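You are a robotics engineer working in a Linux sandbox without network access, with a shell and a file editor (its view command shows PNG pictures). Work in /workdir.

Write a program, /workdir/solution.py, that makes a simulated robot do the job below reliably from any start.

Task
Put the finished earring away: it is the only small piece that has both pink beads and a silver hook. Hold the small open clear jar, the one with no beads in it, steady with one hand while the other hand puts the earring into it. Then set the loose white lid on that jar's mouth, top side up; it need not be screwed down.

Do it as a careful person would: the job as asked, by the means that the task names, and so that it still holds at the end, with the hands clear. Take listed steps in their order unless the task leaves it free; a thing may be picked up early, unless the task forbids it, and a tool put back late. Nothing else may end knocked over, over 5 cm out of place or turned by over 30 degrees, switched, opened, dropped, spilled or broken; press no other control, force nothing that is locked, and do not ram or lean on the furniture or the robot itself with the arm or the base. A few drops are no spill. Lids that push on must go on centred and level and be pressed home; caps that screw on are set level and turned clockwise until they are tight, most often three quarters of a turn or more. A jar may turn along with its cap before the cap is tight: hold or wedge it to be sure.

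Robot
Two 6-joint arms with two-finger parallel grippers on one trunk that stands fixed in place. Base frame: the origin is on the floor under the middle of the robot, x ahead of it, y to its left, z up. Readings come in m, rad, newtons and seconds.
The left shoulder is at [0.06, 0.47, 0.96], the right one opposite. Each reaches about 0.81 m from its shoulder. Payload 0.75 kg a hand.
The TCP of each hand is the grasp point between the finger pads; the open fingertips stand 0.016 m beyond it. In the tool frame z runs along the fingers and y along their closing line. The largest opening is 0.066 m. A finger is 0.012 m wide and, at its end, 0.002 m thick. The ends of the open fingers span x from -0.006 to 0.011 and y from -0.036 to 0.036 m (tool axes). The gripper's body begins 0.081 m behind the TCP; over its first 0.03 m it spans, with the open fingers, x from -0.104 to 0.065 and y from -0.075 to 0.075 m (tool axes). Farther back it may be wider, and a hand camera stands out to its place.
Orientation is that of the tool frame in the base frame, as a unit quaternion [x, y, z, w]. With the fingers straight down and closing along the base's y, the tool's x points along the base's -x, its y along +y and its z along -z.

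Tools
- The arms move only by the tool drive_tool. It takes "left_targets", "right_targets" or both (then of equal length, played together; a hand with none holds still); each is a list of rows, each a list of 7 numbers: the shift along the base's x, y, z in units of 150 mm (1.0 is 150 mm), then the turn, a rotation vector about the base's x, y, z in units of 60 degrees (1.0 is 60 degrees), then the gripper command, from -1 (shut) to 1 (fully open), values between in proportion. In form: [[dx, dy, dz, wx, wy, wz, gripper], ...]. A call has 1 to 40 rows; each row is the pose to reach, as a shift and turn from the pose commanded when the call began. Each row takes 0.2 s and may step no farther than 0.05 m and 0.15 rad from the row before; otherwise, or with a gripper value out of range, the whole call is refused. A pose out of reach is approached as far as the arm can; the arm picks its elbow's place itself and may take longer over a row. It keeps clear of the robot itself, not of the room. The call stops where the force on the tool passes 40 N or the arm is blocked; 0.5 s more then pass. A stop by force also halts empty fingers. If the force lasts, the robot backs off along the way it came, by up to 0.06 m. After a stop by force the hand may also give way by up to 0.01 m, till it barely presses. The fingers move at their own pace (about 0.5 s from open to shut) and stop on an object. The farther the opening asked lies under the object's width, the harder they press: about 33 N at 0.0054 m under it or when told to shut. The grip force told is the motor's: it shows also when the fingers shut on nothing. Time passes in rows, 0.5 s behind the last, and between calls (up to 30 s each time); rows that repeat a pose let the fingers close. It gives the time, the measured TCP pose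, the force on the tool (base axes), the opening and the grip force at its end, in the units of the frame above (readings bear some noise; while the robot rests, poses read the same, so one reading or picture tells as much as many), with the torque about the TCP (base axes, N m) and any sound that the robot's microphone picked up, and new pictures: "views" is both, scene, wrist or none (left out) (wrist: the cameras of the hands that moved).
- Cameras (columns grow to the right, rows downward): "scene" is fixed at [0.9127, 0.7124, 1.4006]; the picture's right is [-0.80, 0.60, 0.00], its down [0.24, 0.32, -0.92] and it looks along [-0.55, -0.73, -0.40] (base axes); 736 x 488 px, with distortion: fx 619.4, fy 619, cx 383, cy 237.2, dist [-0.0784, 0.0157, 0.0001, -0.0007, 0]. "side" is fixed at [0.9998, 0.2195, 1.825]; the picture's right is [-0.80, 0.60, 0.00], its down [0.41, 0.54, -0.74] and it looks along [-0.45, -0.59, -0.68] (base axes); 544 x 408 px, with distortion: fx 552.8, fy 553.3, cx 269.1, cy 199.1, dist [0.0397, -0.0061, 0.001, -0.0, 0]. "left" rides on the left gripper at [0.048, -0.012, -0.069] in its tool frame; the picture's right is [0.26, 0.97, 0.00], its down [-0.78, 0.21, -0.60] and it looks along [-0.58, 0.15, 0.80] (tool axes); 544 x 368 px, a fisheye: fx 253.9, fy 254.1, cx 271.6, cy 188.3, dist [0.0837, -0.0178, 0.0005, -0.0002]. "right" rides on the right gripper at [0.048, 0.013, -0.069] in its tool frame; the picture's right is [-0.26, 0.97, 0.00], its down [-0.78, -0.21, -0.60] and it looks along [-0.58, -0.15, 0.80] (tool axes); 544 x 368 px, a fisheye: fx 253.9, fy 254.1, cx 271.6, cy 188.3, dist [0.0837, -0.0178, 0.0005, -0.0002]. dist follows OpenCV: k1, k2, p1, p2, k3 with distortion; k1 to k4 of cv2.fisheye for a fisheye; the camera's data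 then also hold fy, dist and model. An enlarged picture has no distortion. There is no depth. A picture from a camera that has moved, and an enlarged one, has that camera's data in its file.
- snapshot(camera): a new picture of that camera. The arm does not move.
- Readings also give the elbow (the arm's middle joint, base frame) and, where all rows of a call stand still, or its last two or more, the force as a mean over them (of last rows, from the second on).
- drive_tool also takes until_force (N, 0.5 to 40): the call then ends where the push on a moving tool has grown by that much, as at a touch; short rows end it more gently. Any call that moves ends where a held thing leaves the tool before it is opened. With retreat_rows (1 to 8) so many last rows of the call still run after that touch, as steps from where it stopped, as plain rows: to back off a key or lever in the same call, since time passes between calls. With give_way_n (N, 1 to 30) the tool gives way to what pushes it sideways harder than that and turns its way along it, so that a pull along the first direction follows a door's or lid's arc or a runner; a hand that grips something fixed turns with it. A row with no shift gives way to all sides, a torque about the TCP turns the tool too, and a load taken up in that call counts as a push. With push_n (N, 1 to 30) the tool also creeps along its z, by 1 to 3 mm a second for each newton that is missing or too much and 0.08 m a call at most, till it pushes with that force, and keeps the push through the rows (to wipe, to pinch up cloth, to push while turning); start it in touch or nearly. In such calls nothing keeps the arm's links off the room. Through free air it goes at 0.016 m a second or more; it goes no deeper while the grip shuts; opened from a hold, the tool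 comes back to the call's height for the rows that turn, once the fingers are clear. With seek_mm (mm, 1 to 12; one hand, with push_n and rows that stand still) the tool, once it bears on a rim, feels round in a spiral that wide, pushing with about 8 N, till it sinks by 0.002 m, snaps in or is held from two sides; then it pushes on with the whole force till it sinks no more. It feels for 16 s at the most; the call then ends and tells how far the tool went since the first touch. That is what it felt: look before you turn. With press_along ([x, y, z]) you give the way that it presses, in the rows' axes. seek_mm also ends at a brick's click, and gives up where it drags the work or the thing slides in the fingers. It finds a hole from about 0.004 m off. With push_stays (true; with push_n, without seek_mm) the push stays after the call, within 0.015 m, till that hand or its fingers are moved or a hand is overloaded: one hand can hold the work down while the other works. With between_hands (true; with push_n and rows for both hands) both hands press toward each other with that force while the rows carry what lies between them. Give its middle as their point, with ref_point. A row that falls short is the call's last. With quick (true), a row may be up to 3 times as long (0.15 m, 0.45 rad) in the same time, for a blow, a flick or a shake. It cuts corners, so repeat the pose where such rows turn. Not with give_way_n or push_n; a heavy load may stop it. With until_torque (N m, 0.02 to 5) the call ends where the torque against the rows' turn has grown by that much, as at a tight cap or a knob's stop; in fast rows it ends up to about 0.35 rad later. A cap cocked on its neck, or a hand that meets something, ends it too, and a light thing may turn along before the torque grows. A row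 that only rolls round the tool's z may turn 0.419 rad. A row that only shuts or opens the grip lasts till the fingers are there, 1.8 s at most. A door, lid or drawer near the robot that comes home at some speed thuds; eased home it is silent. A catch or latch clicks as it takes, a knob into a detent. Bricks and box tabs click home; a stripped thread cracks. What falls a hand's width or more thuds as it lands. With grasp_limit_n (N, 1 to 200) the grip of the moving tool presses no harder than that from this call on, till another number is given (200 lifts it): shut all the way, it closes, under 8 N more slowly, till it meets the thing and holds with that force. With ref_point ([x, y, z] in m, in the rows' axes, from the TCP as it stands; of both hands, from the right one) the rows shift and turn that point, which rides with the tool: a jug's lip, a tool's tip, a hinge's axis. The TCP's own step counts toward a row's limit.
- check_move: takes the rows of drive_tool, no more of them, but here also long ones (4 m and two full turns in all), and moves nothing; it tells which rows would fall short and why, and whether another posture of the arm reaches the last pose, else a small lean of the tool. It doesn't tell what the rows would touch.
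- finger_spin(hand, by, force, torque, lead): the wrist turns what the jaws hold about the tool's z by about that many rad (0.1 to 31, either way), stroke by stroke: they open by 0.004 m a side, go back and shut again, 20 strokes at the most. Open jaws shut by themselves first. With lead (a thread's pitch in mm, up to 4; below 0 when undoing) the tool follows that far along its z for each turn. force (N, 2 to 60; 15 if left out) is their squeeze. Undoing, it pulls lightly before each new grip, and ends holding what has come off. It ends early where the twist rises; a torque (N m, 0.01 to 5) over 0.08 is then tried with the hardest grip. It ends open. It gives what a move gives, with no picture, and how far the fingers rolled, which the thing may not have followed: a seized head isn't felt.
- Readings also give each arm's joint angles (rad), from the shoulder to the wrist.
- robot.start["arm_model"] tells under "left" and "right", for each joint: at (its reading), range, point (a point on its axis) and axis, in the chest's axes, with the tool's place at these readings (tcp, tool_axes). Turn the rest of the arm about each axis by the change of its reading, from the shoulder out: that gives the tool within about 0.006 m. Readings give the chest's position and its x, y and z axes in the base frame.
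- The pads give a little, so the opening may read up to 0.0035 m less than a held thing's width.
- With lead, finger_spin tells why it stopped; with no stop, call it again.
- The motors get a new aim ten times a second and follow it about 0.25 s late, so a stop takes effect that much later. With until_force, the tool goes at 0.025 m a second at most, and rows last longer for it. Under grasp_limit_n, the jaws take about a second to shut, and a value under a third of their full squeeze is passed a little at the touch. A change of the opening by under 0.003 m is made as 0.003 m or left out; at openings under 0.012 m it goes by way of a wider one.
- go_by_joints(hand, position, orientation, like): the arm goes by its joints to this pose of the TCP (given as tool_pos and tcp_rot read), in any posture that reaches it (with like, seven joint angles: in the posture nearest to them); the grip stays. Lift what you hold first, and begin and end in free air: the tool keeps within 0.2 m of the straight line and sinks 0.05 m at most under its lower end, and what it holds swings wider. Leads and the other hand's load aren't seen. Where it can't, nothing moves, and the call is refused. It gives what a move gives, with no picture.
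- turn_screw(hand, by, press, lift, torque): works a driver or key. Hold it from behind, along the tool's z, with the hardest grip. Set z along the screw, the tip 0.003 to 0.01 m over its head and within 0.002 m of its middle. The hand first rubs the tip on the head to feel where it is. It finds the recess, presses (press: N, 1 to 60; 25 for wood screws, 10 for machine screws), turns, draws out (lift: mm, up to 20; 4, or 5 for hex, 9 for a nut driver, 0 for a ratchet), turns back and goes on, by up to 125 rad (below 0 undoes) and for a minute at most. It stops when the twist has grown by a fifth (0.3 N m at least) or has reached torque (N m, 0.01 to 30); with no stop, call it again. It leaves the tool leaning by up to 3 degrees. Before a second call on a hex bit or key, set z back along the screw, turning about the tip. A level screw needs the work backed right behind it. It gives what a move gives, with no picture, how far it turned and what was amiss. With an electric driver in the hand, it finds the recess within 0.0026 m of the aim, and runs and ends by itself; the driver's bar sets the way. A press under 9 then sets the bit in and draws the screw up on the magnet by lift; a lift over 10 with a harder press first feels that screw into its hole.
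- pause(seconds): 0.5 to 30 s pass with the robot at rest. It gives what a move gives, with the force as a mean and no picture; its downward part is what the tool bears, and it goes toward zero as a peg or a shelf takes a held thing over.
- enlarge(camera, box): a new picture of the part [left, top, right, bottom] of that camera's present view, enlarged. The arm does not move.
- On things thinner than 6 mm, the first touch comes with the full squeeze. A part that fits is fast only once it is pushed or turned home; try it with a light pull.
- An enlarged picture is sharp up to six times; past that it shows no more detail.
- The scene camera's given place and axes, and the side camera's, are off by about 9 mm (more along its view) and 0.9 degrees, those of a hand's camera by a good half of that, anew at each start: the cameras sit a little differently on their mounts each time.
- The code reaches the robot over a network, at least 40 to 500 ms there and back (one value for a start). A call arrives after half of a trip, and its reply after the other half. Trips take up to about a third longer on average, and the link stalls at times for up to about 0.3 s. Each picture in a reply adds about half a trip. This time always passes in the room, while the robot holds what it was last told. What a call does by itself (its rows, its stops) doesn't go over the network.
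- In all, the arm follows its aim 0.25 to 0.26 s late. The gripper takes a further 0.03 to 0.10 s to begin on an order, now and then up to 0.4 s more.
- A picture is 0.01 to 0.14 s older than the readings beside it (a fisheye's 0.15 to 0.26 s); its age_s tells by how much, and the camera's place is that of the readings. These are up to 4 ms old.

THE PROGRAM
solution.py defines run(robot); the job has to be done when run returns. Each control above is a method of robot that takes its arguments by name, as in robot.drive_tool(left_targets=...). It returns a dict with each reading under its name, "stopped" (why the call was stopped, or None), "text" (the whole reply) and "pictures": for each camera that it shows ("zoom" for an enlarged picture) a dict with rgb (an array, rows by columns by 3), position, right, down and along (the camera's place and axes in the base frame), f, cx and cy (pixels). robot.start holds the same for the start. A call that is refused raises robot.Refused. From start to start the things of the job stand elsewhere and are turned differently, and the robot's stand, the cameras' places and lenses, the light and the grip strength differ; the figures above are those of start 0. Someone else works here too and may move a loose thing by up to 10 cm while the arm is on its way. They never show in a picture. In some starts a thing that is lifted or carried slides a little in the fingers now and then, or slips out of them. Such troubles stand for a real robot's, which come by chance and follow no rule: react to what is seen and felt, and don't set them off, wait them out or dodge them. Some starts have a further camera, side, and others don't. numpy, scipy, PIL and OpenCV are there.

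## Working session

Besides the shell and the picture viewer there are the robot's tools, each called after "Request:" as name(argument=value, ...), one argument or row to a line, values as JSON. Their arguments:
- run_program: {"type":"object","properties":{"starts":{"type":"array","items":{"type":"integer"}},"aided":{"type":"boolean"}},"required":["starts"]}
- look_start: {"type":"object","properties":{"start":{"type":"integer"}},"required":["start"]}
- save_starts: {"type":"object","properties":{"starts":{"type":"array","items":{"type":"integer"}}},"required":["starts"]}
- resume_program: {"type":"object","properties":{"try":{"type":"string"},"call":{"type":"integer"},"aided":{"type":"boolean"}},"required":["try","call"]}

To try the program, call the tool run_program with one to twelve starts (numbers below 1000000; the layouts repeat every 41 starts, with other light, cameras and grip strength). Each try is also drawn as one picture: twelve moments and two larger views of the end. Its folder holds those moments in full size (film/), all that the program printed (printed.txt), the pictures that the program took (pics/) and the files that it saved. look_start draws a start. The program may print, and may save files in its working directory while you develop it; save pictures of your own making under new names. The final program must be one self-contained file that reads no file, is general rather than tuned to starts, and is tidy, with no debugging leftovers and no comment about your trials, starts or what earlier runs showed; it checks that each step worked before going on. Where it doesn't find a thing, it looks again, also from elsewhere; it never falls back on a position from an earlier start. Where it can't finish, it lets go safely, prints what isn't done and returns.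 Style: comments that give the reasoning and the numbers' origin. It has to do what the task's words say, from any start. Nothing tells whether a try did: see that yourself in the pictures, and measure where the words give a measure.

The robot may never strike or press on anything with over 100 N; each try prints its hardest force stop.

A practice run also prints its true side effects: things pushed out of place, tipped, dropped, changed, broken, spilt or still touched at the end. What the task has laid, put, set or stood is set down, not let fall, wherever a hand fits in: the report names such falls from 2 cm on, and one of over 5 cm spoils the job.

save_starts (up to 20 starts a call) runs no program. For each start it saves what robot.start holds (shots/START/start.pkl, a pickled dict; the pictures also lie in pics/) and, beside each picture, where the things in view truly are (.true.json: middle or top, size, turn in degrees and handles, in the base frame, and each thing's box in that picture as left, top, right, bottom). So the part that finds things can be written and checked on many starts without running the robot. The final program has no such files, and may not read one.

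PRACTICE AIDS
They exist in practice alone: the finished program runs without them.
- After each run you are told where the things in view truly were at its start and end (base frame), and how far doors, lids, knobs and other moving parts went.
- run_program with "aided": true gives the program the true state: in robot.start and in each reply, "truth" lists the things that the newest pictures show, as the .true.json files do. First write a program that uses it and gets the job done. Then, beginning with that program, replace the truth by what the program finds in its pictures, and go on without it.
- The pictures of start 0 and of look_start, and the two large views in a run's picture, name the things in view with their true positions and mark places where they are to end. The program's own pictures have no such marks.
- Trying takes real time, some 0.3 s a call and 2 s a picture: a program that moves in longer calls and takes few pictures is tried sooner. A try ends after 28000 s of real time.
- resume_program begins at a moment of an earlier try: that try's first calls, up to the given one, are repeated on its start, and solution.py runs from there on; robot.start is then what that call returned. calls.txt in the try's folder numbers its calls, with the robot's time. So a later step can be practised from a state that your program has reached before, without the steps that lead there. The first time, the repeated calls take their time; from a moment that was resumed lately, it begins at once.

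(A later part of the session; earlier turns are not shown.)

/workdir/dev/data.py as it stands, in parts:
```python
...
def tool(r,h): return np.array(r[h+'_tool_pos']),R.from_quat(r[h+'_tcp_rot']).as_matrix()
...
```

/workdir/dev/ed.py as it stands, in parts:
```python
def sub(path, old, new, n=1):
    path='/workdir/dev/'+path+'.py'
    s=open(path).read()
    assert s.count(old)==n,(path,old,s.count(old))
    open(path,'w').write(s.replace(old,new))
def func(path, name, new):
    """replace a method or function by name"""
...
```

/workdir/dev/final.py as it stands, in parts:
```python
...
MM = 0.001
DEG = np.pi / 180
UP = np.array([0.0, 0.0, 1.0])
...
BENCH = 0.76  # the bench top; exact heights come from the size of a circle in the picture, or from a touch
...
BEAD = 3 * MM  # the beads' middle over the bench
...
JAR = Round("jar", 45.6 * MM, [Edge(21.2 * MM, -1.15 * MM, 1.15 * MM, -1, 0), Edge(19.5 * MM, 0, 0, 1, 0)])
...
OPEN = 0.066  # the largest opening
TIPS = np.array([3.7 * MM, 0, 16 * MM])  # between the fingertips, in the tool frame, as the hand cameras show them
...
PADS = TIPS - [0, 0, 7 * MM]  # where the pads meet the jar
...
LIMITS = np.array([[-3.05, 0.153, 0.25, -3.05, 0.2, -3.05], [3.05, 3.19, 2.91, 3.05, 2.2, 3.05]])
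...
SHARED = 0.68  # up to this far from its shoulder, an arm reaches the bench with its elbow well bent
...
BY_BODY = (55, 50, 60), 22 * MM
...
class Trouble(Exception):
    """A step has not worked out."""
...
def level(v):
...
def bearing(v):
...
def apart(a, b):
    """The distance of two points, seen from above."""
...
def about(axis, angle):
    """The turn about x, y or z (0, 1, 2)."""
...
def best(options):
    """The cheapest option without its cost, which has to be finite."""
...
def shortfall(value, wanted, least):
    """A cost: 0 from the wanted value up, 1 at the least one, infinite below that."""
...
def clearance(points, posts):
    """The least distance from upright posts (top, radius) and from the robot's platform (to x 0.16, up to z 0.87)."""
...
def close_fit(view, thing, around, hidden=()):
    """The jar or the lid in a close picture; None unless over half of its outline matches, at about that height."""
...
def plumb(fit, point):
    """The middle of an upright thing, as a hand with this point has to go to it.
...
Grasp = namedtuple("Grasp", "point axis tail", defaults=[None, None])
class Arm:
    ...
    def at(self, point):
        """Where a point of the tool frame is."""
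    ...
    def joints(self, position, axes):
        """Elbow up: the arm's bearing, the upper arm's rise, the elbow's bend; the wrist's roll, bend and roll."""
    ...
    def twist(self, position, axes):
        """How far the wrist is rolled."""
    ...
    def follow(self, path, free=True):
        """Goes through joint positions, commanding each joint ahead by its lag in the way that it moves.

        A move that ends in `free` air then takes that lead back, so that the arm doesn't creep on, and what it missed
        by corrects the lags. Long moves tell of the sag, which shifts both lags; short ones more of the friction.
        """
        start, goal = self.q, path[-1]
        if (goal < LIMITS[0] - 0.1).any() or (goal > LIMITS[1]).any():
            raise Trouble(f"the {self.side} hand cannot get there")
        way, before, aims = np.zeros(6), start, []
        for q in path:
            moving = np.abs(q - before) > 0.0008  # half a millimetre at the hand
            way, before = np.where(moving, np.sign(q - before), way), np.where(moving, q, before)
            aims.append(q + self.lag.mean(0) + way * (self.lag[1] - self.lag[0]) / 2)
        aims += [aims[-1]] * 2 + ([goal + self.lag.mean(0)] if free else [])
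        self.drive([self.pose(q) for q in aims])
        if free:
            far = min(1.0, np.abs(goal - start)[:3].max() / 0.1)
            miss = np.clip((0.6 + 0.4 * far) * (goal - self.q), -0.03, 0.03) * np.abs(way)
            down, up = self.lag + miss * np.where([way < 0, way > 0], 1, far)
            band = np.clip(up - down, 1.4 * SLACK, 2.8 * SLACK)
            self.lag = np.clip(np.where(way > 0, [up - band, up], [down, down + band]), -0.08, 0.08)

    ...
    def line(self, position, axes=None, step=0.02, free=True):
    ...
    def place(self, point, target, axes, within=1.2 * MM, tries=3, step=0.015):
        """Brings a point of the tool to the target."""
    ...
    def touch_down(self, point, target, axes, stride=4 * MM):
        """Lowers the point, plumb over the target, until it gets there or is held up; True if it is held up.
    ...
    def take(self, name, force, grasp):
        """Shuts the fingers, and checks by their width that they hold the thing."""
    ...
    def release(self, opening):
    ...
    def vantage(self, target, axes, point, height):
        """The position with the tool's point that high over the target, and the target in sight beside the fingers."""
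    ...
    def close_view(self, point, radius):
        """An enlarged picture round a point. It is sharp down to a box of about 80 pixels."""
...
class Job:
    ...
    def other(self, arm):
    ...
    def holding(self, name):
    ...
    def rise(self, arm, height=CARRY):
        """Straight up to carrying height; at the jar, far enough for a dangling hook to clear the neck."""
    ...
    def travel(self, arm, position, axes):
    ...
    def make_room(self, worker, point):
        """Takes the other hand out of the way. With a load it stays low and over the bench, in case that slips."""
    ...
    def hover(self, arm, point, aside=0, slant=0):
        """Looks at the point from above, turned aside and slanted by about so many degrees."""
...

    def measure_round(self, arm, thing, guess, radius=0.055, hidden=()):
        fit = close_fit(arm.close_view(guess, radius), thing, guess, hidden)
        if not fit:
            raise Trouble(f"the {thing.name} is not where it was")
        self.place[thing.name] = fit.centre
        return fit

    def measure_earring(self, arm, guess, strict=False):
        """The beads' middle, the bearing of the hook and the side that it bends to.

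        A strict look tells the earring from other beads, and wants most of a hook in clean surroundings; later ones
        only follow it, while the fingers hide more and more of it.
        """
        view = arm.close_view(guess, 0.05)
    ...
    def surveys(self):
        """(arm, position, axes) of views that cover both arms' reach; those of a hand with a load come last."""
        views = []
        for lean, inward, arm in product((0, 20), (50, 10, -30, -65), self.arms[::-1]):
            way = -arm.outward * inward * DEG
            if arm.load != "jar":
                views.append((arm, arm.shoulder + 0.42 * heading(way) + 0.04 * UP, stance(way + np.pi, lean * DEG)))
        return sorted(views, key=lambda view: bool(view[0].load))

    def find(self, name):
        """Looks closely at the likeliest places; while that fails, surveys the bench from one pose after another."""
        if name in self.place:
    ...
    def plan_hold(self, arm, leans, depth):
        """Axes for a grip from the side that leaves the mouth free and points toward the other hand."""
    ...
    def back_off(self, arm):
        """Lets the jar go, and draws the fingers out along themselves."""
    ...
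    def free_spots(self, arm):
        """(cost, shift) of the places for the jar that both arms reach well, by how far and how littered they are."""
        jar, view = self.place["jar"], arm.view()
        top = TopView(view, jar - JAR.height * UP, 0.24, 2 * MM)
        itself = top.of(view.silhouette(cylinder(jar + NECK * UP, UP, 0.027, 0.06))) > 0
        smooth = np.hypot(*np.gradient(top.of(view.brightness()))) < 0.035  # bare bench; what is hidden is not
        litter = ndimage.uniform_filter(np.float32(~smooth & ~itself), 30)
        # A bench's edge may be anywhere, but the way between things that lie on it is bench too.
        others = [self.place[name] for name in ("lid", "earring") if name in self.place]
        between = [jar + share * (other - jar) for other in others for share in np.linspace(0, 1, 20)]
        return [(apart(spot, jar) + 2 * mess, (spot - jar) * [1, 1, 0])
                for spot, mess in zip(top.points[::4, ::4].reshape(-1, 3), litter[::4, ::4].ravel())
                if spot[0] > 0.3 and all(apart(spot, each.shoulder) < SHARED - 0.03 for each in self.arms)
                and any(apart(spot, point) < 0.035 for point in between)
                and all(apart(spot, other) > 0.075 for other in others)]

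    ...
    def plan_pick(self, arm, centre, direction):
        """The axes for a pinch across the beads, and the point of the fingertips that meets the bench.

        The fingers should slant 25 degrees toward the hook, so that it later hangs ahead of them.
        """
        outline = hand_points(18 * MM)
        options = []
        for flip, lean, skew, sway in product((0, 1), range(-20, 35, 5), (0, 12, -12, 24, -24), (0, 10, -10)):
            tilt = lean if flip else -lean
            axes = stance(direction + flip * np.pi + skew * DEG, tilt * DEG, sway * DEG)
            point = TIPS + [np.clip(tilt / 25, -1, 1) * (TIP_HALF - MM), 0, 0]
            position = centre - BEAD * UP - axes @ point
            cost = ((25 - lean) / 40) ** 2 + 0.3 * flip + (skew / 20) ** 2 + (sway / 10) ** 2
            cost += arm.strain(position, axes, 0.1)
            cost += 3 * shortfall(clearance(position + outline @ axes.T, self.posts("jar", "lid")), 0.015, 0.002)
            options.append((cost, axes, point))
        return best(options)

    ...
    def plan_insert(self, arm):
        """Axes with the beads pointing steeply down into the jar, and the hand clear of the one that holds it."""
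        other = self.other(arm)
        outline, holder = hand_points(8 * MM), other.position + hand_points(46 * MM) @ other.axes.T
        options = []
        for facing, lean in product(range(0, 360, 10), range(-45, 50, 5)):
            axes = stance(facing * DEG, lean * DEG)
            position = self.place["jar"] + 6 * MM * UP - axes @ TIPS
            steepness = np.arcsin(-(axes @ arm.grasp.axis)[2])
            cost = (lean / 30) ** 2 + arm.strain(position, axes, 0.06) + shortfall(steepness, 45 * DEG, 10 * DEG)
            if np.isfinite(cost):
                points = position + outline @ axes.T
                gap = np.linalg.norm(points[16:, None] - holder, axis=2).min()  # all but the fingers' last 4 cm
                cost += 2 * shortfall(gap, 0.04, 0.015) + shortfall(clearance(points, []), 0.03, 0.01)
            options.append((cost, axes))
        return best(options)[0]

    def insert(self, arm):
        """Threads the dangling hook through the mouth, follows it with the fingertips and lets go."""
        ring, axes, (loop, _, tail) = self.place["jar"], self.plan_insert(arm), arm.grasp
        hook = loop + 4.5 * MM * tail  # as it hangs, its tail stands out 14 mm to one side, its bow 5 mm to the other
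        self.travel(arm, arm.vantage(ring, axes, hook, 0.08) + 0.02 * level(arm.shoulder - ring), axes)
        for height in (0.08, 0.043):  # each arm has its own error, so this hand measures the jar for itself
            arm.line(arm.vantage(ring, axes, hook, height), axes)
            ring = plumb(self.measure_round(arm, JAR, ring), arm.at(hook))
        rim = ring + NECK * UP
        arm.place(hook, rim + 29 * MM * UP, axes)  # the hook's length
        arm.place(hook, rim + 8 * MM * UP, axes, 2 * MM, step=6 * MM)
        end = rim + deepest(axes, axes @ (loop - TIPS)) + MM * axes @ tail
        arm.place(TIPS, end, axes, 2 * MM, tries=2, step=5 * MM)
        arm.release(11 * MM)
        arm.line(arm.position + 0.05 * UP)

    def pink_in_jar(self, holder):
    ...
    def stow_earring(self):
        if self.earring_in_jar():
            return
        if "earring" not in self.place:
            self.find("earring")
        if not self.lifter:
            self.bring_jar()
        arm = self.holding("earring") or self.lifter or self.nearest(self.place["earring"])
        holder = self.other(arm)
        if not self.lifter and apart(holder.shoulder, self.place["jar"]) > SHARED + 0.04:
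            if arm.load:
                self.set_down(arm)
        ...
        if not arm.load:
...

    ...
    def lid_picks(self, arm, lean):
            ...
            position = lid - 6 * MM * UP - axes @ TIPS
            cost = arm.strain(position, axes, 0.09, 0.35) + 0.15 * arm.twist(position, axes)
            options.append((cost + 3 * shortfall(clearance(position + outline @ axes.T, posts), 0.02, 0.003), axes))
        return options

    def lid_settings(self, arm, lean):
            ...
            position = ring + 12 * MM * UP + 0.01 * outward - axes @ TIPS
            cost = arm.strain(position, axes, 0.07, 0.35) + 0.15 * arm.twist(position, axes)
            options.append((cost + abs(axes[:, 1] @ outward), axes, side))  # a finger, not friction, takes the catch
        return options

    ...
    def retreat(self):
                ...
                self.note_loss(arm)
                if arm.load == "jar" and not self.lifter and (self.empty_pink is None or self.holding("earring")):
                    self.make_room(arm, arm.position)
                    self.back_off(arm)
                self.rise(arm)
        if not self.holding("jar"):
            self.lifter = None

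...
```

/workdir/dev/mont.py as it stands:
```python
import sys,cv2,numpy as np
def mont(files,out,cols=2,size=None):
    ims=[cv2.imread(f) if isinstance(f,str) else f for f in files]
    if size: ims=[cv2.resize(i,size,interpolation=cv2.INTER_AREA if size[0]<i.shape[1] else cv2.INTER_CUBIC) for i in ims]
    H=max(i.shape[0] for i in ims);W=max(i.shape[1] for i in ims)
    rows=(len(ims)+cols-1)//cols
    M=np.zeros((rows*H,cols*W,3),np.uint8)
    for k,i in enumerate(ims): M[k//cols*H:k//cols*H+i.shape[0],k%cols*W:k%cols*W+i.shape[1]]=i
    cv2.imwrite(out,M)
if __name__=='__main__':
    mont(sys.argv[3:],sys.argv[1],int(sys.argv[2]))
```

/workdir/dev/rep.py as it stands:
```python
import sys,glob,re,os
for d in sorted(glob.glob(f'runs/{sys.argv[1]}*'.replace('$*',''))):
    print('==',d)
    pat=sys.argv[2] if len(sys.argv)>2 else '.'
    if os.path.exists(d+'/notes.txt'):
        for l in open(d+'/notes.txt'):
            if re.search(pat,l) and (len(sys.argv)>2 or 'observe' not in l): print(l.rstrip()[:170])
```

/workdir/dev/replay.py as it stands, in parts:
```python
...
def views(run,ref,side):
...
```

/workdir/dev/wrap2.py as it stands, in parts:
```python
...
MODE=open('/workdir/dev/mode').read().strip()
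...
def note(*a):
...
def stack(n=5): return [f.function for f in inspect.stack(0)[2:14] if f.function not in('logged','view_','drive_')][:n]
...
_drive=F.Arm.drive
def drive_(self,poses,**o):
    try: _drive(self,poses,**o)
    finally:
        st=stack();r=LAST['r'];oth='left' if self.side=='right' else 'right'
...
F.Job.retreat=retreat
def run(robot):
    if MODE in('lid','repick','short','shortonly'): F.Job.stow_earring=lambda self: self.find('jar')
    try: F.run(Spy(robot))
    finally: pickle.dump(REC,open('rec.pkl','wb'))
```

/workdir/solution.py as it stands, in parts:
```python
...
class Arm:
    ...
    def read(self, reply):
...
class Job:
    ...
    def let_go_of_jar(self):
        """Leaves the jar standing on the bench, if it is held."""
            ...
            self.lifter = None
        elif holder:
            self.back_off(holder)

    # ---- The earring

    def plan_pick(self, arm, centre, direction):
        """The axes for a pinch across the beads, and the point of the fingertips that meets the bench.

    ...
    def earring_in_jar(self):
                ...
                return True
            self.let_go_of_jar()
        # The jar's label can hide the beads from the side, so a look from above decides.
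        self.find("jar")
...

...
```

```bash
cd /workdir && python - <<'EOF'
import sys; sys.path.insert(0,'dev')
from mont import mont
import cv2,json,numpy as np
def im(r,n):
    p=json.load(open(f'runs/{r}/pics/{n}.json'));print(r,n,np.round(p['position'],3),np.round(p['along'],2))
    return cv2.resize(cv2.imread(f'runs/{r}/pics/{n}.png')[...,::-1],(300,240))
r='054_start267';s='054_start276'
mont([im(r,n) for n in ('070_zoom','084_left','088_zoom','096_left')]+[im(s,n) for n in ('016_zoom','021_zoom','026_zoom','035_right','068_zoom','073_zoom','077_zoom','081_zoom')],'/tmp/m.png',4)
EOF
```

```text
054_start267 070_zoom [ 0.376 -0.093  0.861] [ 0.03  0.23 -0.97]
054_start267 084_left [0.397 0.135 0.792] [ 0.53 -0.85  0.01]
054_start267 088_zoom [ 0.428 -0.075  0.923] [ 0.15  0.96 -0.25]
054_start267 096_left [0.396 0.136 0.874] [ 0.53 -0.85  0.01]
054_start276 016_zoom [ 0.358 -0.134  1.007] [ 0.5   0.32 -0.8 ]
054_start276 021_zoom [ 0.338 -0.243  0.88 ] [0.55 0.83 0.03]
054_start276 026_zoom [ 0.292 -0.216  0.834] [0.57 0.82 0.01]
054_start276 035_right [ 0.274 -0.117  1.005] [ 0.38  0.45 -0.8 ]
054_start276 068_zoom [ 0.482 -0.11   0.913] [-0.47 -0.75 -0.46]
054_start276 073_zoom [ 0.487 -0.103  0.874] [-0.48 -0.69 -0.54]
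054_start276 077_zoom [ 0.479 -0.112  0.84 ] [-0.47 -0.7  -0.53]
054_start276 081_zoom [ 0.474 -0.11   0.845] [-0.48 -0.72 -0.51]
```

View /tmp/m.png

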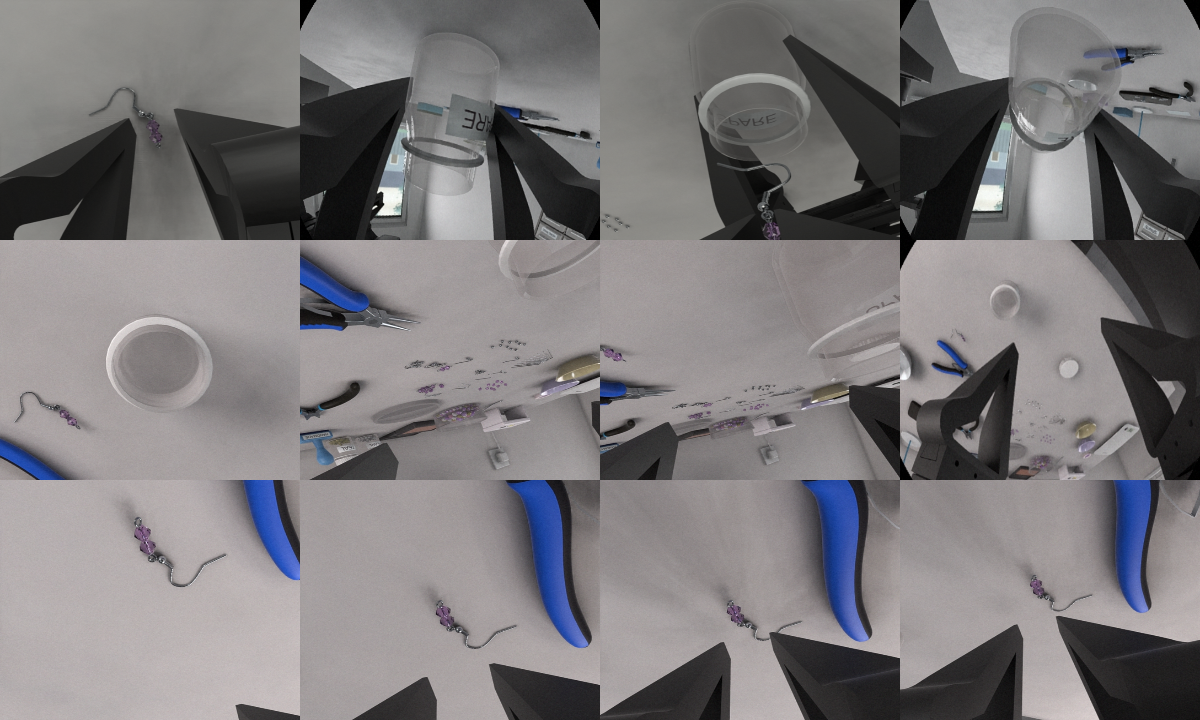

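```bash
cd /workdir && cp dev/wrap2.py solution.py && cat dev/mode
```

```text
full
```

Request:
run_program(
  starts=[276],
  aided=true,
)

```text
start 276: the program ran to its end; ended at 262 s after 138 calls; force stops 0; side effects: none; picture: runs/055_start276/film.png
truly, at the start (base frame, m): spare bead jar middle [0.381, -0.13, 0.789], turned -156.0 degrees; bead earring middle [0.437, -0.177, 0.761], turned -177.0 degrees; jar lid middle [0.38, 0.07, 0.766], turned -90.0 degrees; bead drop middle [0.434, -0.162, 0.763], turned to -60.6 degrees (shut -125.0, open 125.0); ear hook middle [0.543, 0.105, 0.761], turned -35.0 degrees; ear hook middle [0.555, 0.026, 0.761], turned -29.0 degrees; round-nose pliers handle middle [0.482, -0.155, 0.766], turned to -0.0 degrees (shut 0.0, open 15.0); ear hook middle [0.571, 0.0, 0.761], turned -5.0 degrees; bead link middle [0.572, 0.013, 0.763], turned 66.0 degrees; ear hook middle [0.57, -0.005, 0.761], turned -92.0 degrees; round-nose pliers middle [0.507, -0.152, 0.766], turned -90.0 degrees; ear hook middle [0.57, -0.031, 0.761], turned -166.0 degrees; ear hook middle [0.583, 0.087, 0.761], turned -151.0 degrees; ear hook middle [0.587, 0.091, 0.761], turned -1.0 degrees; sorting dish middle [0.55, -0.3, 0.772], turned -90.0 degrees; sorting dish middle [0.53, 0.28, 0.772], turned -90.0 degrees
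truly, at the end (base frame, m): spare bead jar middle [0.343, -0.089, 0.789], turned -158.0 degrees; bead earring middle [0.337, -0.089, 0.765], turned 139.0 degrees; jar lid middle [0.343, -0.089, 0.818], turned -132.0 degrees; kitchen scale tare button middle [0.474, 0.515, 0.779], slid to -0.0 (shut 0.0, open 0.002); sorting dish middle [0.53, 0.28, 0.772], turned -90.0 degrees; sorting dish middle [0.55, -0.3, 0.772], turned -90.0 degrees; brass bangle middle [0.57, -0.47, 0.762], turned -90.0 degrees; round-nose pliers handle middle [0.482, -0.155, 0.766], turned to -0.0 degrees (shut 0.0, open 15.0); sponge middle [0.53, -0.58, 0.776]; steel bangle middle [0.6, -0.385, 0.762], turned -90.0 degrees; bead drop middle [0.33, -0.098, 0.767], turned to -100.0 degrees (shut -125.0, open 125.0); sorting dish middle [0.61, 0.37, 0.772], turned -90.0 degrees; round-nose pliers middle [0.507, -0.152, 0.766], turned -90.0 degrees; kitchen scale middle [0.56, 0.57, 0.769], turned -90.0 degrees; ear hook middle [0.543, 0.105, 0.761], turned -35.0 degrees
truly, parts that move: bead drop turns from -125 (shut) to 125 (open) degrees: -60.6 at the start, -101.4 to -1.9 on the way, -100 at the end; round-nose pliers handle turns from 0 (shut) to 15 (open) degrees: -0 at the start, -0 to -0 on the way, -0 at the end; kitchen scale tare button slides from 0 (shut) to 2 (open) mm: -0 at the start, -0 to -0 on the way, -0 at the end; flat-nose pliers handle turns from 0 (shut) to 24 (open) degrees: -0 at the start, -0 to -0 on the way, -0 at the end
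stow_earring: the right hand cannot get there
stow_earring: the right hand cannot get there
```

```bash
cd /workdir && python dev/rep.py 055 '!!|measure_|take|touch' | cut -c1-130 | head -40; cut -c1-150 runs/055_start276/drive.txt | sed -n 5,42p
```

```text
== runs/055_start276
 close_fit <measure_round lid -> ([378.4  72.7 776.8] [ -3.3  97.2 995.3] 0.933 1.0)
 measure_round <confirm left lid -> ([378.4  72.7 776.8] [ -3.3  97.2 995.3] 0.933 1.0)
 measure_earring <confirm right -> ([ 444.2 -181.3  763. ] 4.278 -1)
 close_fit <measure_round jar -> ([ 398.9 -142.   805.2] [-53.2  82.  995.2] 0.818 1.0)
 measure_round <bring_jar right jar -> ([ 398.9 -142.   805.2] [-53.2  82.  995.2] 0.818 1.0)
 close_fit <measure_round jar -> ([ 358.  -129.5  795.1] [-91.6  92.7 991.5] 0.725 0.467)
 measure_round <grip_jar right jar -> ([ 358.  -129.5  795.1] [-91.6  92.7 991.5] 0.725 0.467)
 close_fit <measure_round jar -> ([ 356.3 -112.2  800.7] [-70.2  64.8 995.4] 0.814 1.0)
 measure_round <grip_jar right jar -> ([ 356.3 -112.2  800.7] [-70.2  64.8 995.4] 0.814 1.0)
take right jar 0.046 ([-14.2   0.4  -4. ] None None)
 touch_down <bring_jar right -> True
 measure_earring <confirm right -> ([ 447.  -180.2  763. ] 4.298 -1)
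!! retreat the right hand cannot get there
 measure_earring <confirm right -> ([ 446.9 -181.9  763. ] 4.29 -1)
!! retreat the right hand cannot get there
 measure_earring <confirm right -> ([ 440. -179.  763.] 4.307 -1)
 measure_earring <pick_earring right -> ([ 443.3 -170.   763. ] 4.317 -1)
 measure_earring <pick_earring right -> ([ 441.7 -166.7  763. ] 4.336 -1)
 measure_earring <pick_earring right -> ([ 439.9 -164.2  763. ] 4.344 -1)
 touch_down <pick_earring right -> True
 measure_earring <pick_earring right -> ([ 440.  -162.3  764.3] 4.325 -1)
take right earring 0.005 ([-1.7 -0.1 15.8] [-943.6  -16.2  330.8] [-13.4 999.9  10.6])
 close_fit <measure_round jar -> ([349.4 -83.8 807. ] [ 27.3   4.3 999.6] 0.878 1.0)
 measure_round <grip_jar left jar -> ([349.4 -83.8 807. ] [ 27.3   4.3 999.6] 0.878 1.0)
 close_fit <measure_round jar -> ([349.4 -83.8 806.7] [ 30.5   2.4 999.5] 0.861 1.0)
 measure_round <grip_jar left jar -> ([349.4 -83.8 806.7] [ 30.5   2.4 999.5] 0.861 1.0)
take left jar 0.044 ([-13.8  -0.7  -3.2] None None)
 close_fit <measure_round jar -> ([333.2 -98.2 788. ] [-83.2  93.7 992.1] 0.658 0.983)
 measure_round <insert right jar -> ([333.2 -98.2 788. ] [-83.2  93.7 992.1] 0.658 0.983)
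 close_fit <measure_round jar -> ([327.4 -90.3 792.3] [-79.8  71.1 994.3] 0.775 0.967)
 measure_round <insert right jar -> ([327.4 -90.3 792.3] [-79.8  71.1 994.3] 0.775 0.967)
 close_fit <measure_round lid -> ([377.9  72.5 776.7] [ 37.7  28.2 998.9] 0.922 1.0)
 measure_round <confirm left lid -> ([377.9  72.5 776.7] [ 37.7  28.2 998.9] 0.922 1.0)
 close_fit <measure_round lid -> ([378.8  72.4 773.7] [ 27.9   4.9 999.6] 0.844 1.0)
 measure_round <pick_lid left lid -> ([378.8  72.4 773.7] [ 27.9   4.9 999.6] 0.844 1.0)
 close_fit <measure_round lid -> ([379.2  73.  773.4] [ 28.7   7.3 999.6] 0.833 1.0)
 measure_round <pick_lid left lid -> ([379.2  73.  773.4] [ 28.7   7.3 999.6] 0.833 1.0)
 touch_down <pick_lid left -> True
take left lid 0.044 ([ 1.4 -0.   4.5] [-429.5    3.8 -903.1] None)
23.6 r swing/travel/look_from/hover [ 401.7 -106.8  936.6] aim [ 1  2 10] q [ 0.82  0.85  1.02  0.    1.39 -0.01] F [1.2, 0.6, -1.3] [-0.8, -0.3, -0.7
32.5 r swing/travel/grip_jar/bring_jar [ 384.8 -169.   881.2] aim [2 3 3] q [ 0.53  1.14  2.11  2.04  0.57 -2.48] F [0.8, -0.5, -1.8] [-0.8, 0.0, -0.1
36.3 r line/place/grip_jar/bring_jar [ 332.  -152.3  831.4] aim [5 5 6] q [ 0.7   1.06  2.23  2.48  0.59 -2.83] F [0.2, -0.5, -8.5] [-1.1, 0.9, -0.6] 
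37.9 r line/place/grip_jar/bring_jar [ 341.  -147.4  843.4] aim [1 3 0] q [ 0.7   1.07  2.22  2.52  0.61 -2.86] F [3.6, 3.1, 1.2] [-1.3, 0.5, 0.6] w 0
39.5 r line/place/grip_jar/bring_jar [ 338.5 -149.2  836.3] aim [3 4 4] q [ 0.7   1.06  2.22  2.52  0.6  -2.86] F [2.9, 1.5, -2.1] [-1.2, -0.3, 0.5] w
42.6 r line/place/grip_jar/bring_jar [ 342.6 -129.7  799.3] aim [5 4 4] q [ 0.74  0.9   2.14  2.63  0.67 -2.95] F [-1.7, -0.2, 0.6] [-0.9, -0.3, 0.4] 
44.4 r line/place/grip_jar/bring_jar [ 351.6 -116.2  785.6] aim [5 5 6] q [ 0.76  0.83  2.08  2.66  0.66 -2.96] F [1.8, 0.3, -3.6] [-1.4, 1.1, 1.0] w 
46.0 r line/place/grip_jar/bring_jar [ 352.6 -115.   788. ] aim [5 5 6] q [ 0.76  0.83  2.07  2.65  0.66 -2.95] F [-2.3, -1.5, -2.5] [-0.6, 1.2, -0.2]
48.7 r grip/take/take/grip_jar/bring_jar [ 352.7 -115.   788.3] aim [5 5 6] q [ 0.76  0.83  2.07  2.65  0.66 -2.95] F [0.4, 2.6, 0.4] [-1.1, 0.8, -0.2
50.3 r line/bring_jar/stow_earr [ 353.2 -114.2  806.1] aim [4 4 6] q [ 0.76  0.89  2.08  2.62  0.62 -2.91] F [1.3, 0.6, -1.6] [-1.0, 0.0, 0.0] w 0.046
52.9 r line/bring_jar/stow_earr [320.2 -74.7 806.2] aim [3 4 6] q [ 0.92  0.88  2.05  2.84  0.57 -3.  ] F [0.1, -0.1, -0.7] [-1.8, 0.2, -0.3] w 0.0465
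54.5 r line/touch_dow/bring_jar/stow_earr [322.  -75.4 803.8] aim [ 4  4 -1] q [ 0.92  0.88  2.05  2.86  0.58 -3.01] F [-4.4, -7.3, 7.8] [-1.0, -0.4, 
56.1 r line/touch_dow/bring_jar/stow_earr [320.2 -75.5 798.9] aim [4 6 0] q [ 0.92  0.86  2.05  2.85  0.59 -3.01] F [-5.1, -5.6, 7.8] [-1.0, 0.4, -0.7
57.6 r line/touch_dow/bring_jar/stow_earr [319.8 -75.  794.2] aim [5 5 1] q [ 0.92  0.84  2.05  2.85  0.6  -3.01] F [-4.8, -5.9, 7.7] [-0.9, 0.7, -1.0
59.2 r line/touch_dow/bring_jar/stow_earr [321.8 -75.2 791.5] aim [ 3  5 -1] q [ 0.92  0.83  2.04  2.87  0.61 -3.02] F [-3.1, -5.6, 9.1] [-0.9, -0.1, 
60.8 r line/touch_dow/bring_jar/stow_earr [321.3 -74.8 788.9] aim [ 3  5 -2] q [ 0.92  0.82  2.04  2.87  0.63 -3.03] F [-4.0, -7.5, 10.1] [-0.4, 0.3, 
62.4 r line/touch_dow/bring_jar/stow_earr [321.8 -73.  788.4] aim [ 2  3 -6] q [ 0.92  0.81  2.04  2.88  0.65 -3.04] F [-5.3, -8.4, 13.6] [0.3, 0.7, 0
63.4 r rest/touch_dow/bring_jar/stow_earr [321.7 -72.9 788.3] aim [4 4 8] q [ 0.92  0.81  2.04  2.87  0.65 -3.03] F [5.5, 6.4, -9.7] [-0.5, 0.2, 0.4] 
64.9 r grip/release/back_off/bring_jar/stow_earr [321.5 -73.1 788.3] aim [4 5 8] q [ 0.92  0.81  2.04  2.87  0.65 -3.04] F [4.5, 4.7, -8.3] [-1.0, 0.5
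67.1 r line/back_off/bring_jar/stow_earr [ 300.5 -118.3  823.3] aim [3 4 4] q [ 0.88  1.    2.24  2.83  0.67 -3.02] F [0.4, -2.0, -5.6] [-1.0, 0.4, -0
69.1 r line/rise/back_off/bring_jar [ 300.5 -116.9  879.6] aim [2 3 2] q [ 0.89  1.21  2.24  2.72  0.47 -2.89] F [1.6, -0.3, 1.1] [-0.8, 0.5, 0.1] w 0
75.7 r swing/travel/look_from/hover [ 453.7 -160.7  931.4] aim [3 2 7] q [ 0.65  0.83  1.01  0.04  1.39 -0.03] F [3.4, 2.2, 1.2] [0.0, 0.0, 0.0] w 0.0
78.0 l rest/retreat/retreat [ 331.9  387.1 1030.2] aim [ 1 -1 -6] q [-0.29  1.63  1.75 -0.02  1.43  0.02] F [-0.2, 0.8, -0.9] [3.8, 2.2, 1.4] w 0.066 
79.0 r rest/retreat/retreat [ 453.5 -160.1  931.6] aim [2 2 7] q [ 0.65  0.83  1.01  0.04  1.39 -0.03] F [-0.4, -0.4, 0.2] [-0.2, 0.5, 0.2] w 0.0541 
81.8 r swing/travel/look_from/hover [335.6 -47.  934.7] aim [3 3 8] q [0.99 0.82 0.98 0.01 1.41 0.  ] F [-1.3, -2.0, -0.3] [-0.9, 0.6, 0.4] w 0.066 
84.9 r swing/travel/look_from/hover [385.5 -73.5 935. ] aim [3 4 9] q [ 0.88  0.79  0.93 -0.    1.43 -0.  ] F [4.0, 3.3, 0.4] [0.8, -0.5, -0.3] w 0.06
88.3 r swing/travel/look_from/hover [ 464.6 -166.4  933.3] aim [ 2  1 12] q [ 0.64  0.81  0.98  0.    1.41 -0.  ] F [1.7, 0.7, -3.2] [-0.7, -0.5, -0.3
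90.7 l rest/retreat/retreat [ 332.1  387.1 1030.2] aim [ 1 -1 -7] q [-0.29  1.63  1.75 -0.02  1.43  0.02] F [-2.9, 0.8, -1.7] [1.9, 0.9, -3.4] w 0.066
94.5 r rest/retreat/retreat [ 464.2 -166.9  934.2] aim [ 3  2 11] q [ 0.64  0.81  0.98  0.    1.41 -0.  ] F [5.3, 3.1, 0.3] [-1.7, 0.5, 0.0] w 0.0182 
97.7 r swing/travel/look_from/hover [ 389.5 -103.4  936.7] aim [ 2  2 11] q [ 0.85  0.87  1.06 -0.02  1.37  1.01] F [10.4, 11.1, 0.7] [-2.4, 0.9, -1.4
101.9 r swing/travel/look_from/hover [ 322.9 -147.6  940.8] aim [2 1 6] q [ 0.88  1.18  1.53  0.02  1.13 -0.01] F [5.3, 6.6, 1.5] [-1.9, 1.2, -0.3] w 
104.8 r swing/travel/look_from/hover [ 348.  -104.6  935.9] aim [2 2 7] q [ 0.9   1.12  1.48  0.    0.95 -0.01] F [0.0, 0.6, -1.4] [-0.2, 0.2, 0.6] w 
108.4 r swing/travel/look_from/hover [ 426.5 -197.7  936.1] aim [2 2 7] q [ 0.64  1.15  1.52 -0.    0.93  0.01] F [1.0, 0.3, -3.1] [-1.1, 0.3, 1.3] w 
115.7 r swing/travel/pick_earr/stow_earr [ 441.7 -170.8  869.4] aim [4 1 7] q [ 0.74  0.57  0.81 -0.17  1.67  2.72] F [12.0, 11.8, 2.4] [-1.4, 0.4, 0.
118.1 r line/place/pick_earr/stow_earr [ 449.  -162.3  818.8] aim [3 3 6] q [ 0.73  0.48  0.81 -0.15  1.56  2.73] F [-1.1, -1.6, 0.6] [-1.2, 0.3, 0.0]
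119.7 r line/place/pick_earr/stow_earr [ 445.  -161.7  815. ] aim [5 3 7] q [ 0.74  0.48  0.81 -0.15  1.56  2.72] F [-4.3, -4.0, -0.5] [-1.7, -0.1, 0.
121.3 r line/place/pick_earr/stow_earr [ 447.  -162.5  814.8] aim [3 4 8] q [ 0.73  0.48  0.81 -0.15  1.56  2.72] F [13.3, 11.5, -0.2] [-1.6, 0.1, 0.4
123.3 r line/place/pick_earr/stow_earr [ 438.9 -168.8  786. ] aim [6 5 9] q [ 0.74  0.47  0.9  -0.15  1.47  2.72] F [-11.9, -9.8, -1.7] [-0.8, 0.8, -0
```

```bash
cd /workdir && python - <<'EOF'
import sys; sys.path.insert(0,'dev')
from replay import *
get=views('054_start276','055_start276','right')
g=np.array([398.9,-142,805.2])/1000
for n in (21,26):
    v=get(n); f=close_fit(v,JAR,g); p=v.tool[0]+v.tool[1]@PADS
    print(n,'pads',p*1000,'fit',f.centre*1000,f.axis*1000,round(f.quality,2),round(f.seen,2),'plumbed',plumb(f,p)*1000); g=plumb(f,p)
EOF
```

```text
21 pads [ 386.4 -166.7  873.8] fit [ 358.8 -125.7  792.5] [-74.8  82.7 993.8] 0.75 0.5 plumbed [ 353.  -119.2  798.4]
26 pads [ 341.9 -141.2  824.9] fit [ 304.  -113.5  796.9] [-71.7  61.9 995.5] 0.81 0.65 plumbed [ 302.1 -111.9  801.5]
```

```bash
cd /workdir && cp dev/final.py dev/final_v2.py && cat > /tmp/e3.py <<'EOF'
import sys; sys.path.insert(0,'/workdir/dev')
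from ed import sub, func
func('final','strain','''
    def strain(self, position, axes, rise=0.0, look=None, margin=0.2):
        """A cost of the pose: for a stretched elbow, and for joints near their limits.

        The limits also count on the way up from it, and on the way to the position `look`. Postures near one in which
        a step has failed cost more, so that the next try doesn't fail in the same way.
        """
        ends = [position + rise * UP] * (rise > 0) + [look] * (look is not None)
        q = np.array([self.joints(p, axes) for p in [position, *ends, *((position + end) / 2 for end in ends)]])
        if np.ptp(q, axis=0).max() > 1.2:  # the wrist would flip on the way
            return np.inf
        spare = min((q - LIMITS[0]).min(), (LIMITS[1] - q).min())
        shunned = sum(np.exp(-np.sum((q[0] - failed) ** 2) / 0.6 ** 2) for failed in self.setbacks)
        return shortfall(spare, margin, 0.03) + 3 * shortfall(q[0, 2], 0.95, 0.3) + 0.5 * shunned
''')
sub('final','''(goal > LIMITS[1]).any():
''','''(goal > LIMITS[1]).any():
            self.setbacks.append(goal)
''')
sub('final','''            cost += arm.strain(position, axes, 0.1)
''','''            cost += arm.strain(position, axes, 0.1, arm.vantage(centre, axes, point, 0.09))
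''')
sub('final','''            cost = (lean / 30) ** 2 + arm.strain(position, axes, 0.06) + shortfall(steepness, 45 * DEG, 10 * DEG)
''','''            cost = arm.strain(position, axes, 0.06, arm.vantage(self.place["jar"], axes, TIPS, 0.08))
            cost += (lean / 30) ** 2 + shortfall(steepness, 45 * DEG, 10 * DEG)
''')
sub('final','''            cost = arm.strain(position, axes, 0.09, 0.35) + 0.15 * arm.twist(position, axes)
            options.append((cost + 3 * shortfall(clearance(position + outline @ axes.T, posts), 0.02, 0.003), axes))
''','''            cost = arm.strain(position, axes, 0.09, arm.vantage(lid, axes, TIPS, 0.055), margin=0.35)
            cost += 3 * shortfall(clearance(position + outline @ axes.T, posts), 0.02, 0.003)
            options.append((cost + 0.15 * arm.twist(position, axes), axes))
''')
sub('final','''            cost = arm.strain(position, axes, 0.07, 0.35) + 0.15 * arm.twist(position, axes)
            options.append((cost + abs(axes[:, 1] @ outward), axes, side))  # a finger, not friction, takes the catch
''','''            cost = arm.strain(position, axes, 0.07, arm.vantage(ring, axes, TIPS, 0.08), margin=0.35)
            cost += abs(axes[:, 1] @ outward)  # so that a finger, not friction, takes the catch
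            options.append((cost + 0.15 * arm.twist(position, axes), axes, side))
''')
func('final','measure_round','''
    def measure_round(self, arm, thing, guess, radius=0.055, hidden=()):
        """A close look, and another if the thing is so far off the guess that the picture may have cut it."""
        for _ in range(3):
            fit = close_fit(arm.close_view(guess, radius), thing, guess, hidden)
            if not fit:
                break
            if apart(fit.centre, guess) < 0.025:
                self.place[thing.name] = fit.centre
                return fit
            guess = np.r_[fit.centre[:2], guess[2]]
        raise Trouble(f"the {thing.name} is not where it was")
''')
func('final','grip_jar','''
    def close_in(self, arm, axes, depth):
        """Puts the fingers round the jar with two looks on the way, as they have only 10 mm to spare on each side.

        Gives the jar's ring, or None as soon as a look shows it so far off that a step toward it might sweep into it.
        """
        ring, back = self.place["jar"], -level(axes[:, 2])
        arm.opening = OPEN
        self.travel(arm, ring + 0.06 * UP + 0.03 * back - axes @ PADS, axes)
        for offset, limit in ((0.027 * UP + 0.025 * back, 0.03), (-depth * UP - 0.02 * axes[:, 2], 0.018)):
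            expected, ring = ring, plumb(self.measure_round(arm, JAR, ring), arm.at(PADS))
            if apart(ring, expected) > limit:
                return None
            arm.place(PADS, ring + offset, axes, 3 * MM)
        arm.place(PADS, ring - depth * UP, axes, 1.5 * MM)
        return ring

    def grip_jar(self, arm, leans, depth):
        for _ in range(4):
            ring = self.close_in(arm, self.plan_hold(arm, leans, depth), depth)
            if ring is not None:
                return arm.take("jar", 8, Grasp(arm.axes.T @ (ring - arm.position)))  # 8 N: ample for a small jar
        raise Trouble("the jar does not stay in its place")
''')
func('final','bring_jar','''
    def bring_jar(self, *names):
        """Finds the jar. Moves it along the bench if an arm would have to stretch, or if it crowds a named thing."""
        self.find("jar")
        jar = self.place["jar"]
        arm = min(self.arms, key=lambda arm: apart(arm.shoulder, jar))
        crowds = any(apart(jar, self.place[name]) < 0.05 for name in names)  # its radius, and a hand's beside it
        if apart(self.other(arm).shoulder, jar) < SHARED and not crowds:
            return
        self.hover(arm, jar)
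        self.measure_round(arm, JAR, jar)
        spots = self.free_spots(arm)
        if spots:
            self.grip_jar(arm, *BY_BODY)
            point = arm.grasp.point
            start = arm.at(point)
            goal = np.r_[best(spots)[0][:2], start[2]]
            axes = about(2, bearing(goal - arm.shoulder) - bearing(start - arm.shoulder)) @ arm.axes  # spares the wrist
            arm.line(arm.position + 0.018 * UP)  # over loose beads and the lid, yet no height to fall from
            arm.line(goal + 0.018 * UP - axes @ point, axes, 0.01)
            arm.touch_down(point, goal - 0.015 * UP, axes)
            self.place["jar"] = arm.at(point)
            self.back_off(arm)
''')
sub('final','''"""(cost, shift) of the places''','''"""(cost, spot) of the places''')
sub('final','''(apart(spot, jar) + 2 * mess, (spot - jar) * [1, 1, 0])''','''(apart(spot, jar) + 2 * mess, spot)''')
sub('final','''        if "earring" not in self.place:
            self.find("earring")
        if not self.lifter:
            self.bring_jar()
''','''        if not self.lifter and self.holding("earring"):
            self.bring_jar()
        elif not self.lifter:
            self.find("earring")
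            self.bring_jar("earring")
''')
sub('final','''        arm.release(11 * MM)
''','''        arm.release(11 * MM)
        self.place["earring"] = np.r_[ring[:2], BENCH + BEAD]  # if it has missed the jar, the search begins here
''')
sub('final','''                if arm.load == "jar" and not self.lifter and (self.empty_pink is None or self.holding("earring")):
                    self.make_room(arm, arm.position)
                    self.back_off(arm)
                self.rise(arm)
''','''                if arm.load != "jar":
                    self.rise(arm)
                elif not self.lifter and (self.empty_pink is None or self.holding("earring")):
                    self.make_room(arm, arm.position)
                    self.back_off(arm)
''')
EOF
python /tmp/e3.py && awk 'length>120' dev/final.py; python -c "
import sys; sys.path.insert(0,'dev'); import final"; grep -n "def retreat" -A18 dev/final.py
```

```text
1416:    def retreat(self):
1417-        """Takes the hands up and away, but keeps hold of a jar that is in the air or still to be checked."""
1418-        for arm in sorted(self.arms, key=lambda arm: arm.load == "jar"):
1419-            arm.setbacks.append(arm.q)
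1420-            with suppress(*self.troubles):
1421-                arm.rest()
1422-                self.note_loss(arm)
1423-                if arm.load != "jar":
1424-                    self.rise(arm)
1425-                elif not self.lifter and (self.empty_pink is None or self.holding("earring")):
1426-                    self.make_room(arm, arm.position)
1427-                    self.back_off(arm)
1428-        if not self.holding("jar"):
1429-            self.lifter = None
1430-
1431-    def attempt(self, step):
1432-        """True if the step works within six tries; a fruitless search of the whole bench counts for three."""
1433-        tries = 6
1434-        while tries > 0:
```

```bash
cd /workdir && cat > /tmp/e4.py <<'EOF'
import sys; sys.path.insert(0,'/workdir/dev')
from ed import sub, func
sub('final','''            arm.touch_down(point, goal - 0.015 * UP, axes)
            self.place["jar"] = arm.at(point)
            self.back_off(arm)
''','''            self.let_go_of_jar()
''')
sub('final','''        elif holder:
            self.back_off(holder)
''','''        elif holder:
            standing = np.r_[holder.position[:2], holder.origins["jar"][0][2]]
            if holder.position[2] > standing[2] + 5 * MM:
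                holder.touch_down(np.zeros(3), standing - 0.015 * UP, holder.axes)
            self.place["jar"] = holder.at(holder.grasp.point)
            self.back_off(holder)
''')
sub('final','''                    self.make_room(arm, arm.position)
                    self.back_off(arm)
''','''                    self.make_room(arm, arm.position)
                    self.let_go_of_jar()
''')
s=open('/workdir/dev/wrap2.py').read()
s=s.replace("""def drive_(self,poses,**o):
    try: _drive(self,poses,**o)
""","""FAULT=[]
def drive_(self,poses,**o):
    if FAULT and FAULT[1] in stack(9) and (self.load or FAULT[0]=='stop'):
        LAST['k']=LAST.get('k',0)+1
        if LAST['k']==int(FAULT[2]):
            note('!! inject',*FAULT)
            if FAULT[0]=='slip':
                keep=self.opening;self.opening=min(.066,self.width+.012);_drive(self,[self.aim]*3)
                self.opening=keep;_drive(self,[self.aim]*8)
            raise F.Trouble('injected '+' '.join(FAULT))
    try: _drive(self,poses,**o)
""")
s=s.replace("""def run(robot):
""","""def run(robot):
    if MODE=='faults':
        import os
        for i,l in enumerate(open('/workdir/dev/faults').read().strip().split('\\n')):
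            try: os.mkdir(f'/tmp/faults/{i}')
            except FileExistsError: continue
            FAULT[:]=l.split();break
""")
open('/workdir/dev/wrap2.py','w').write(s)
EOF
python /tmp/e4.py; rm -rf /tmp/faults; mkdir /tmp/faults; cat > dev/faults <<'EOF'
slip insert 3
slip insert 4
slip insert 2
slip insert 1
stop bring_jar 12
slip set_lid 1
EOF
echo faults > dev/mode; cp dev/wrap2.py solution.py
```

```text
(no output)
```

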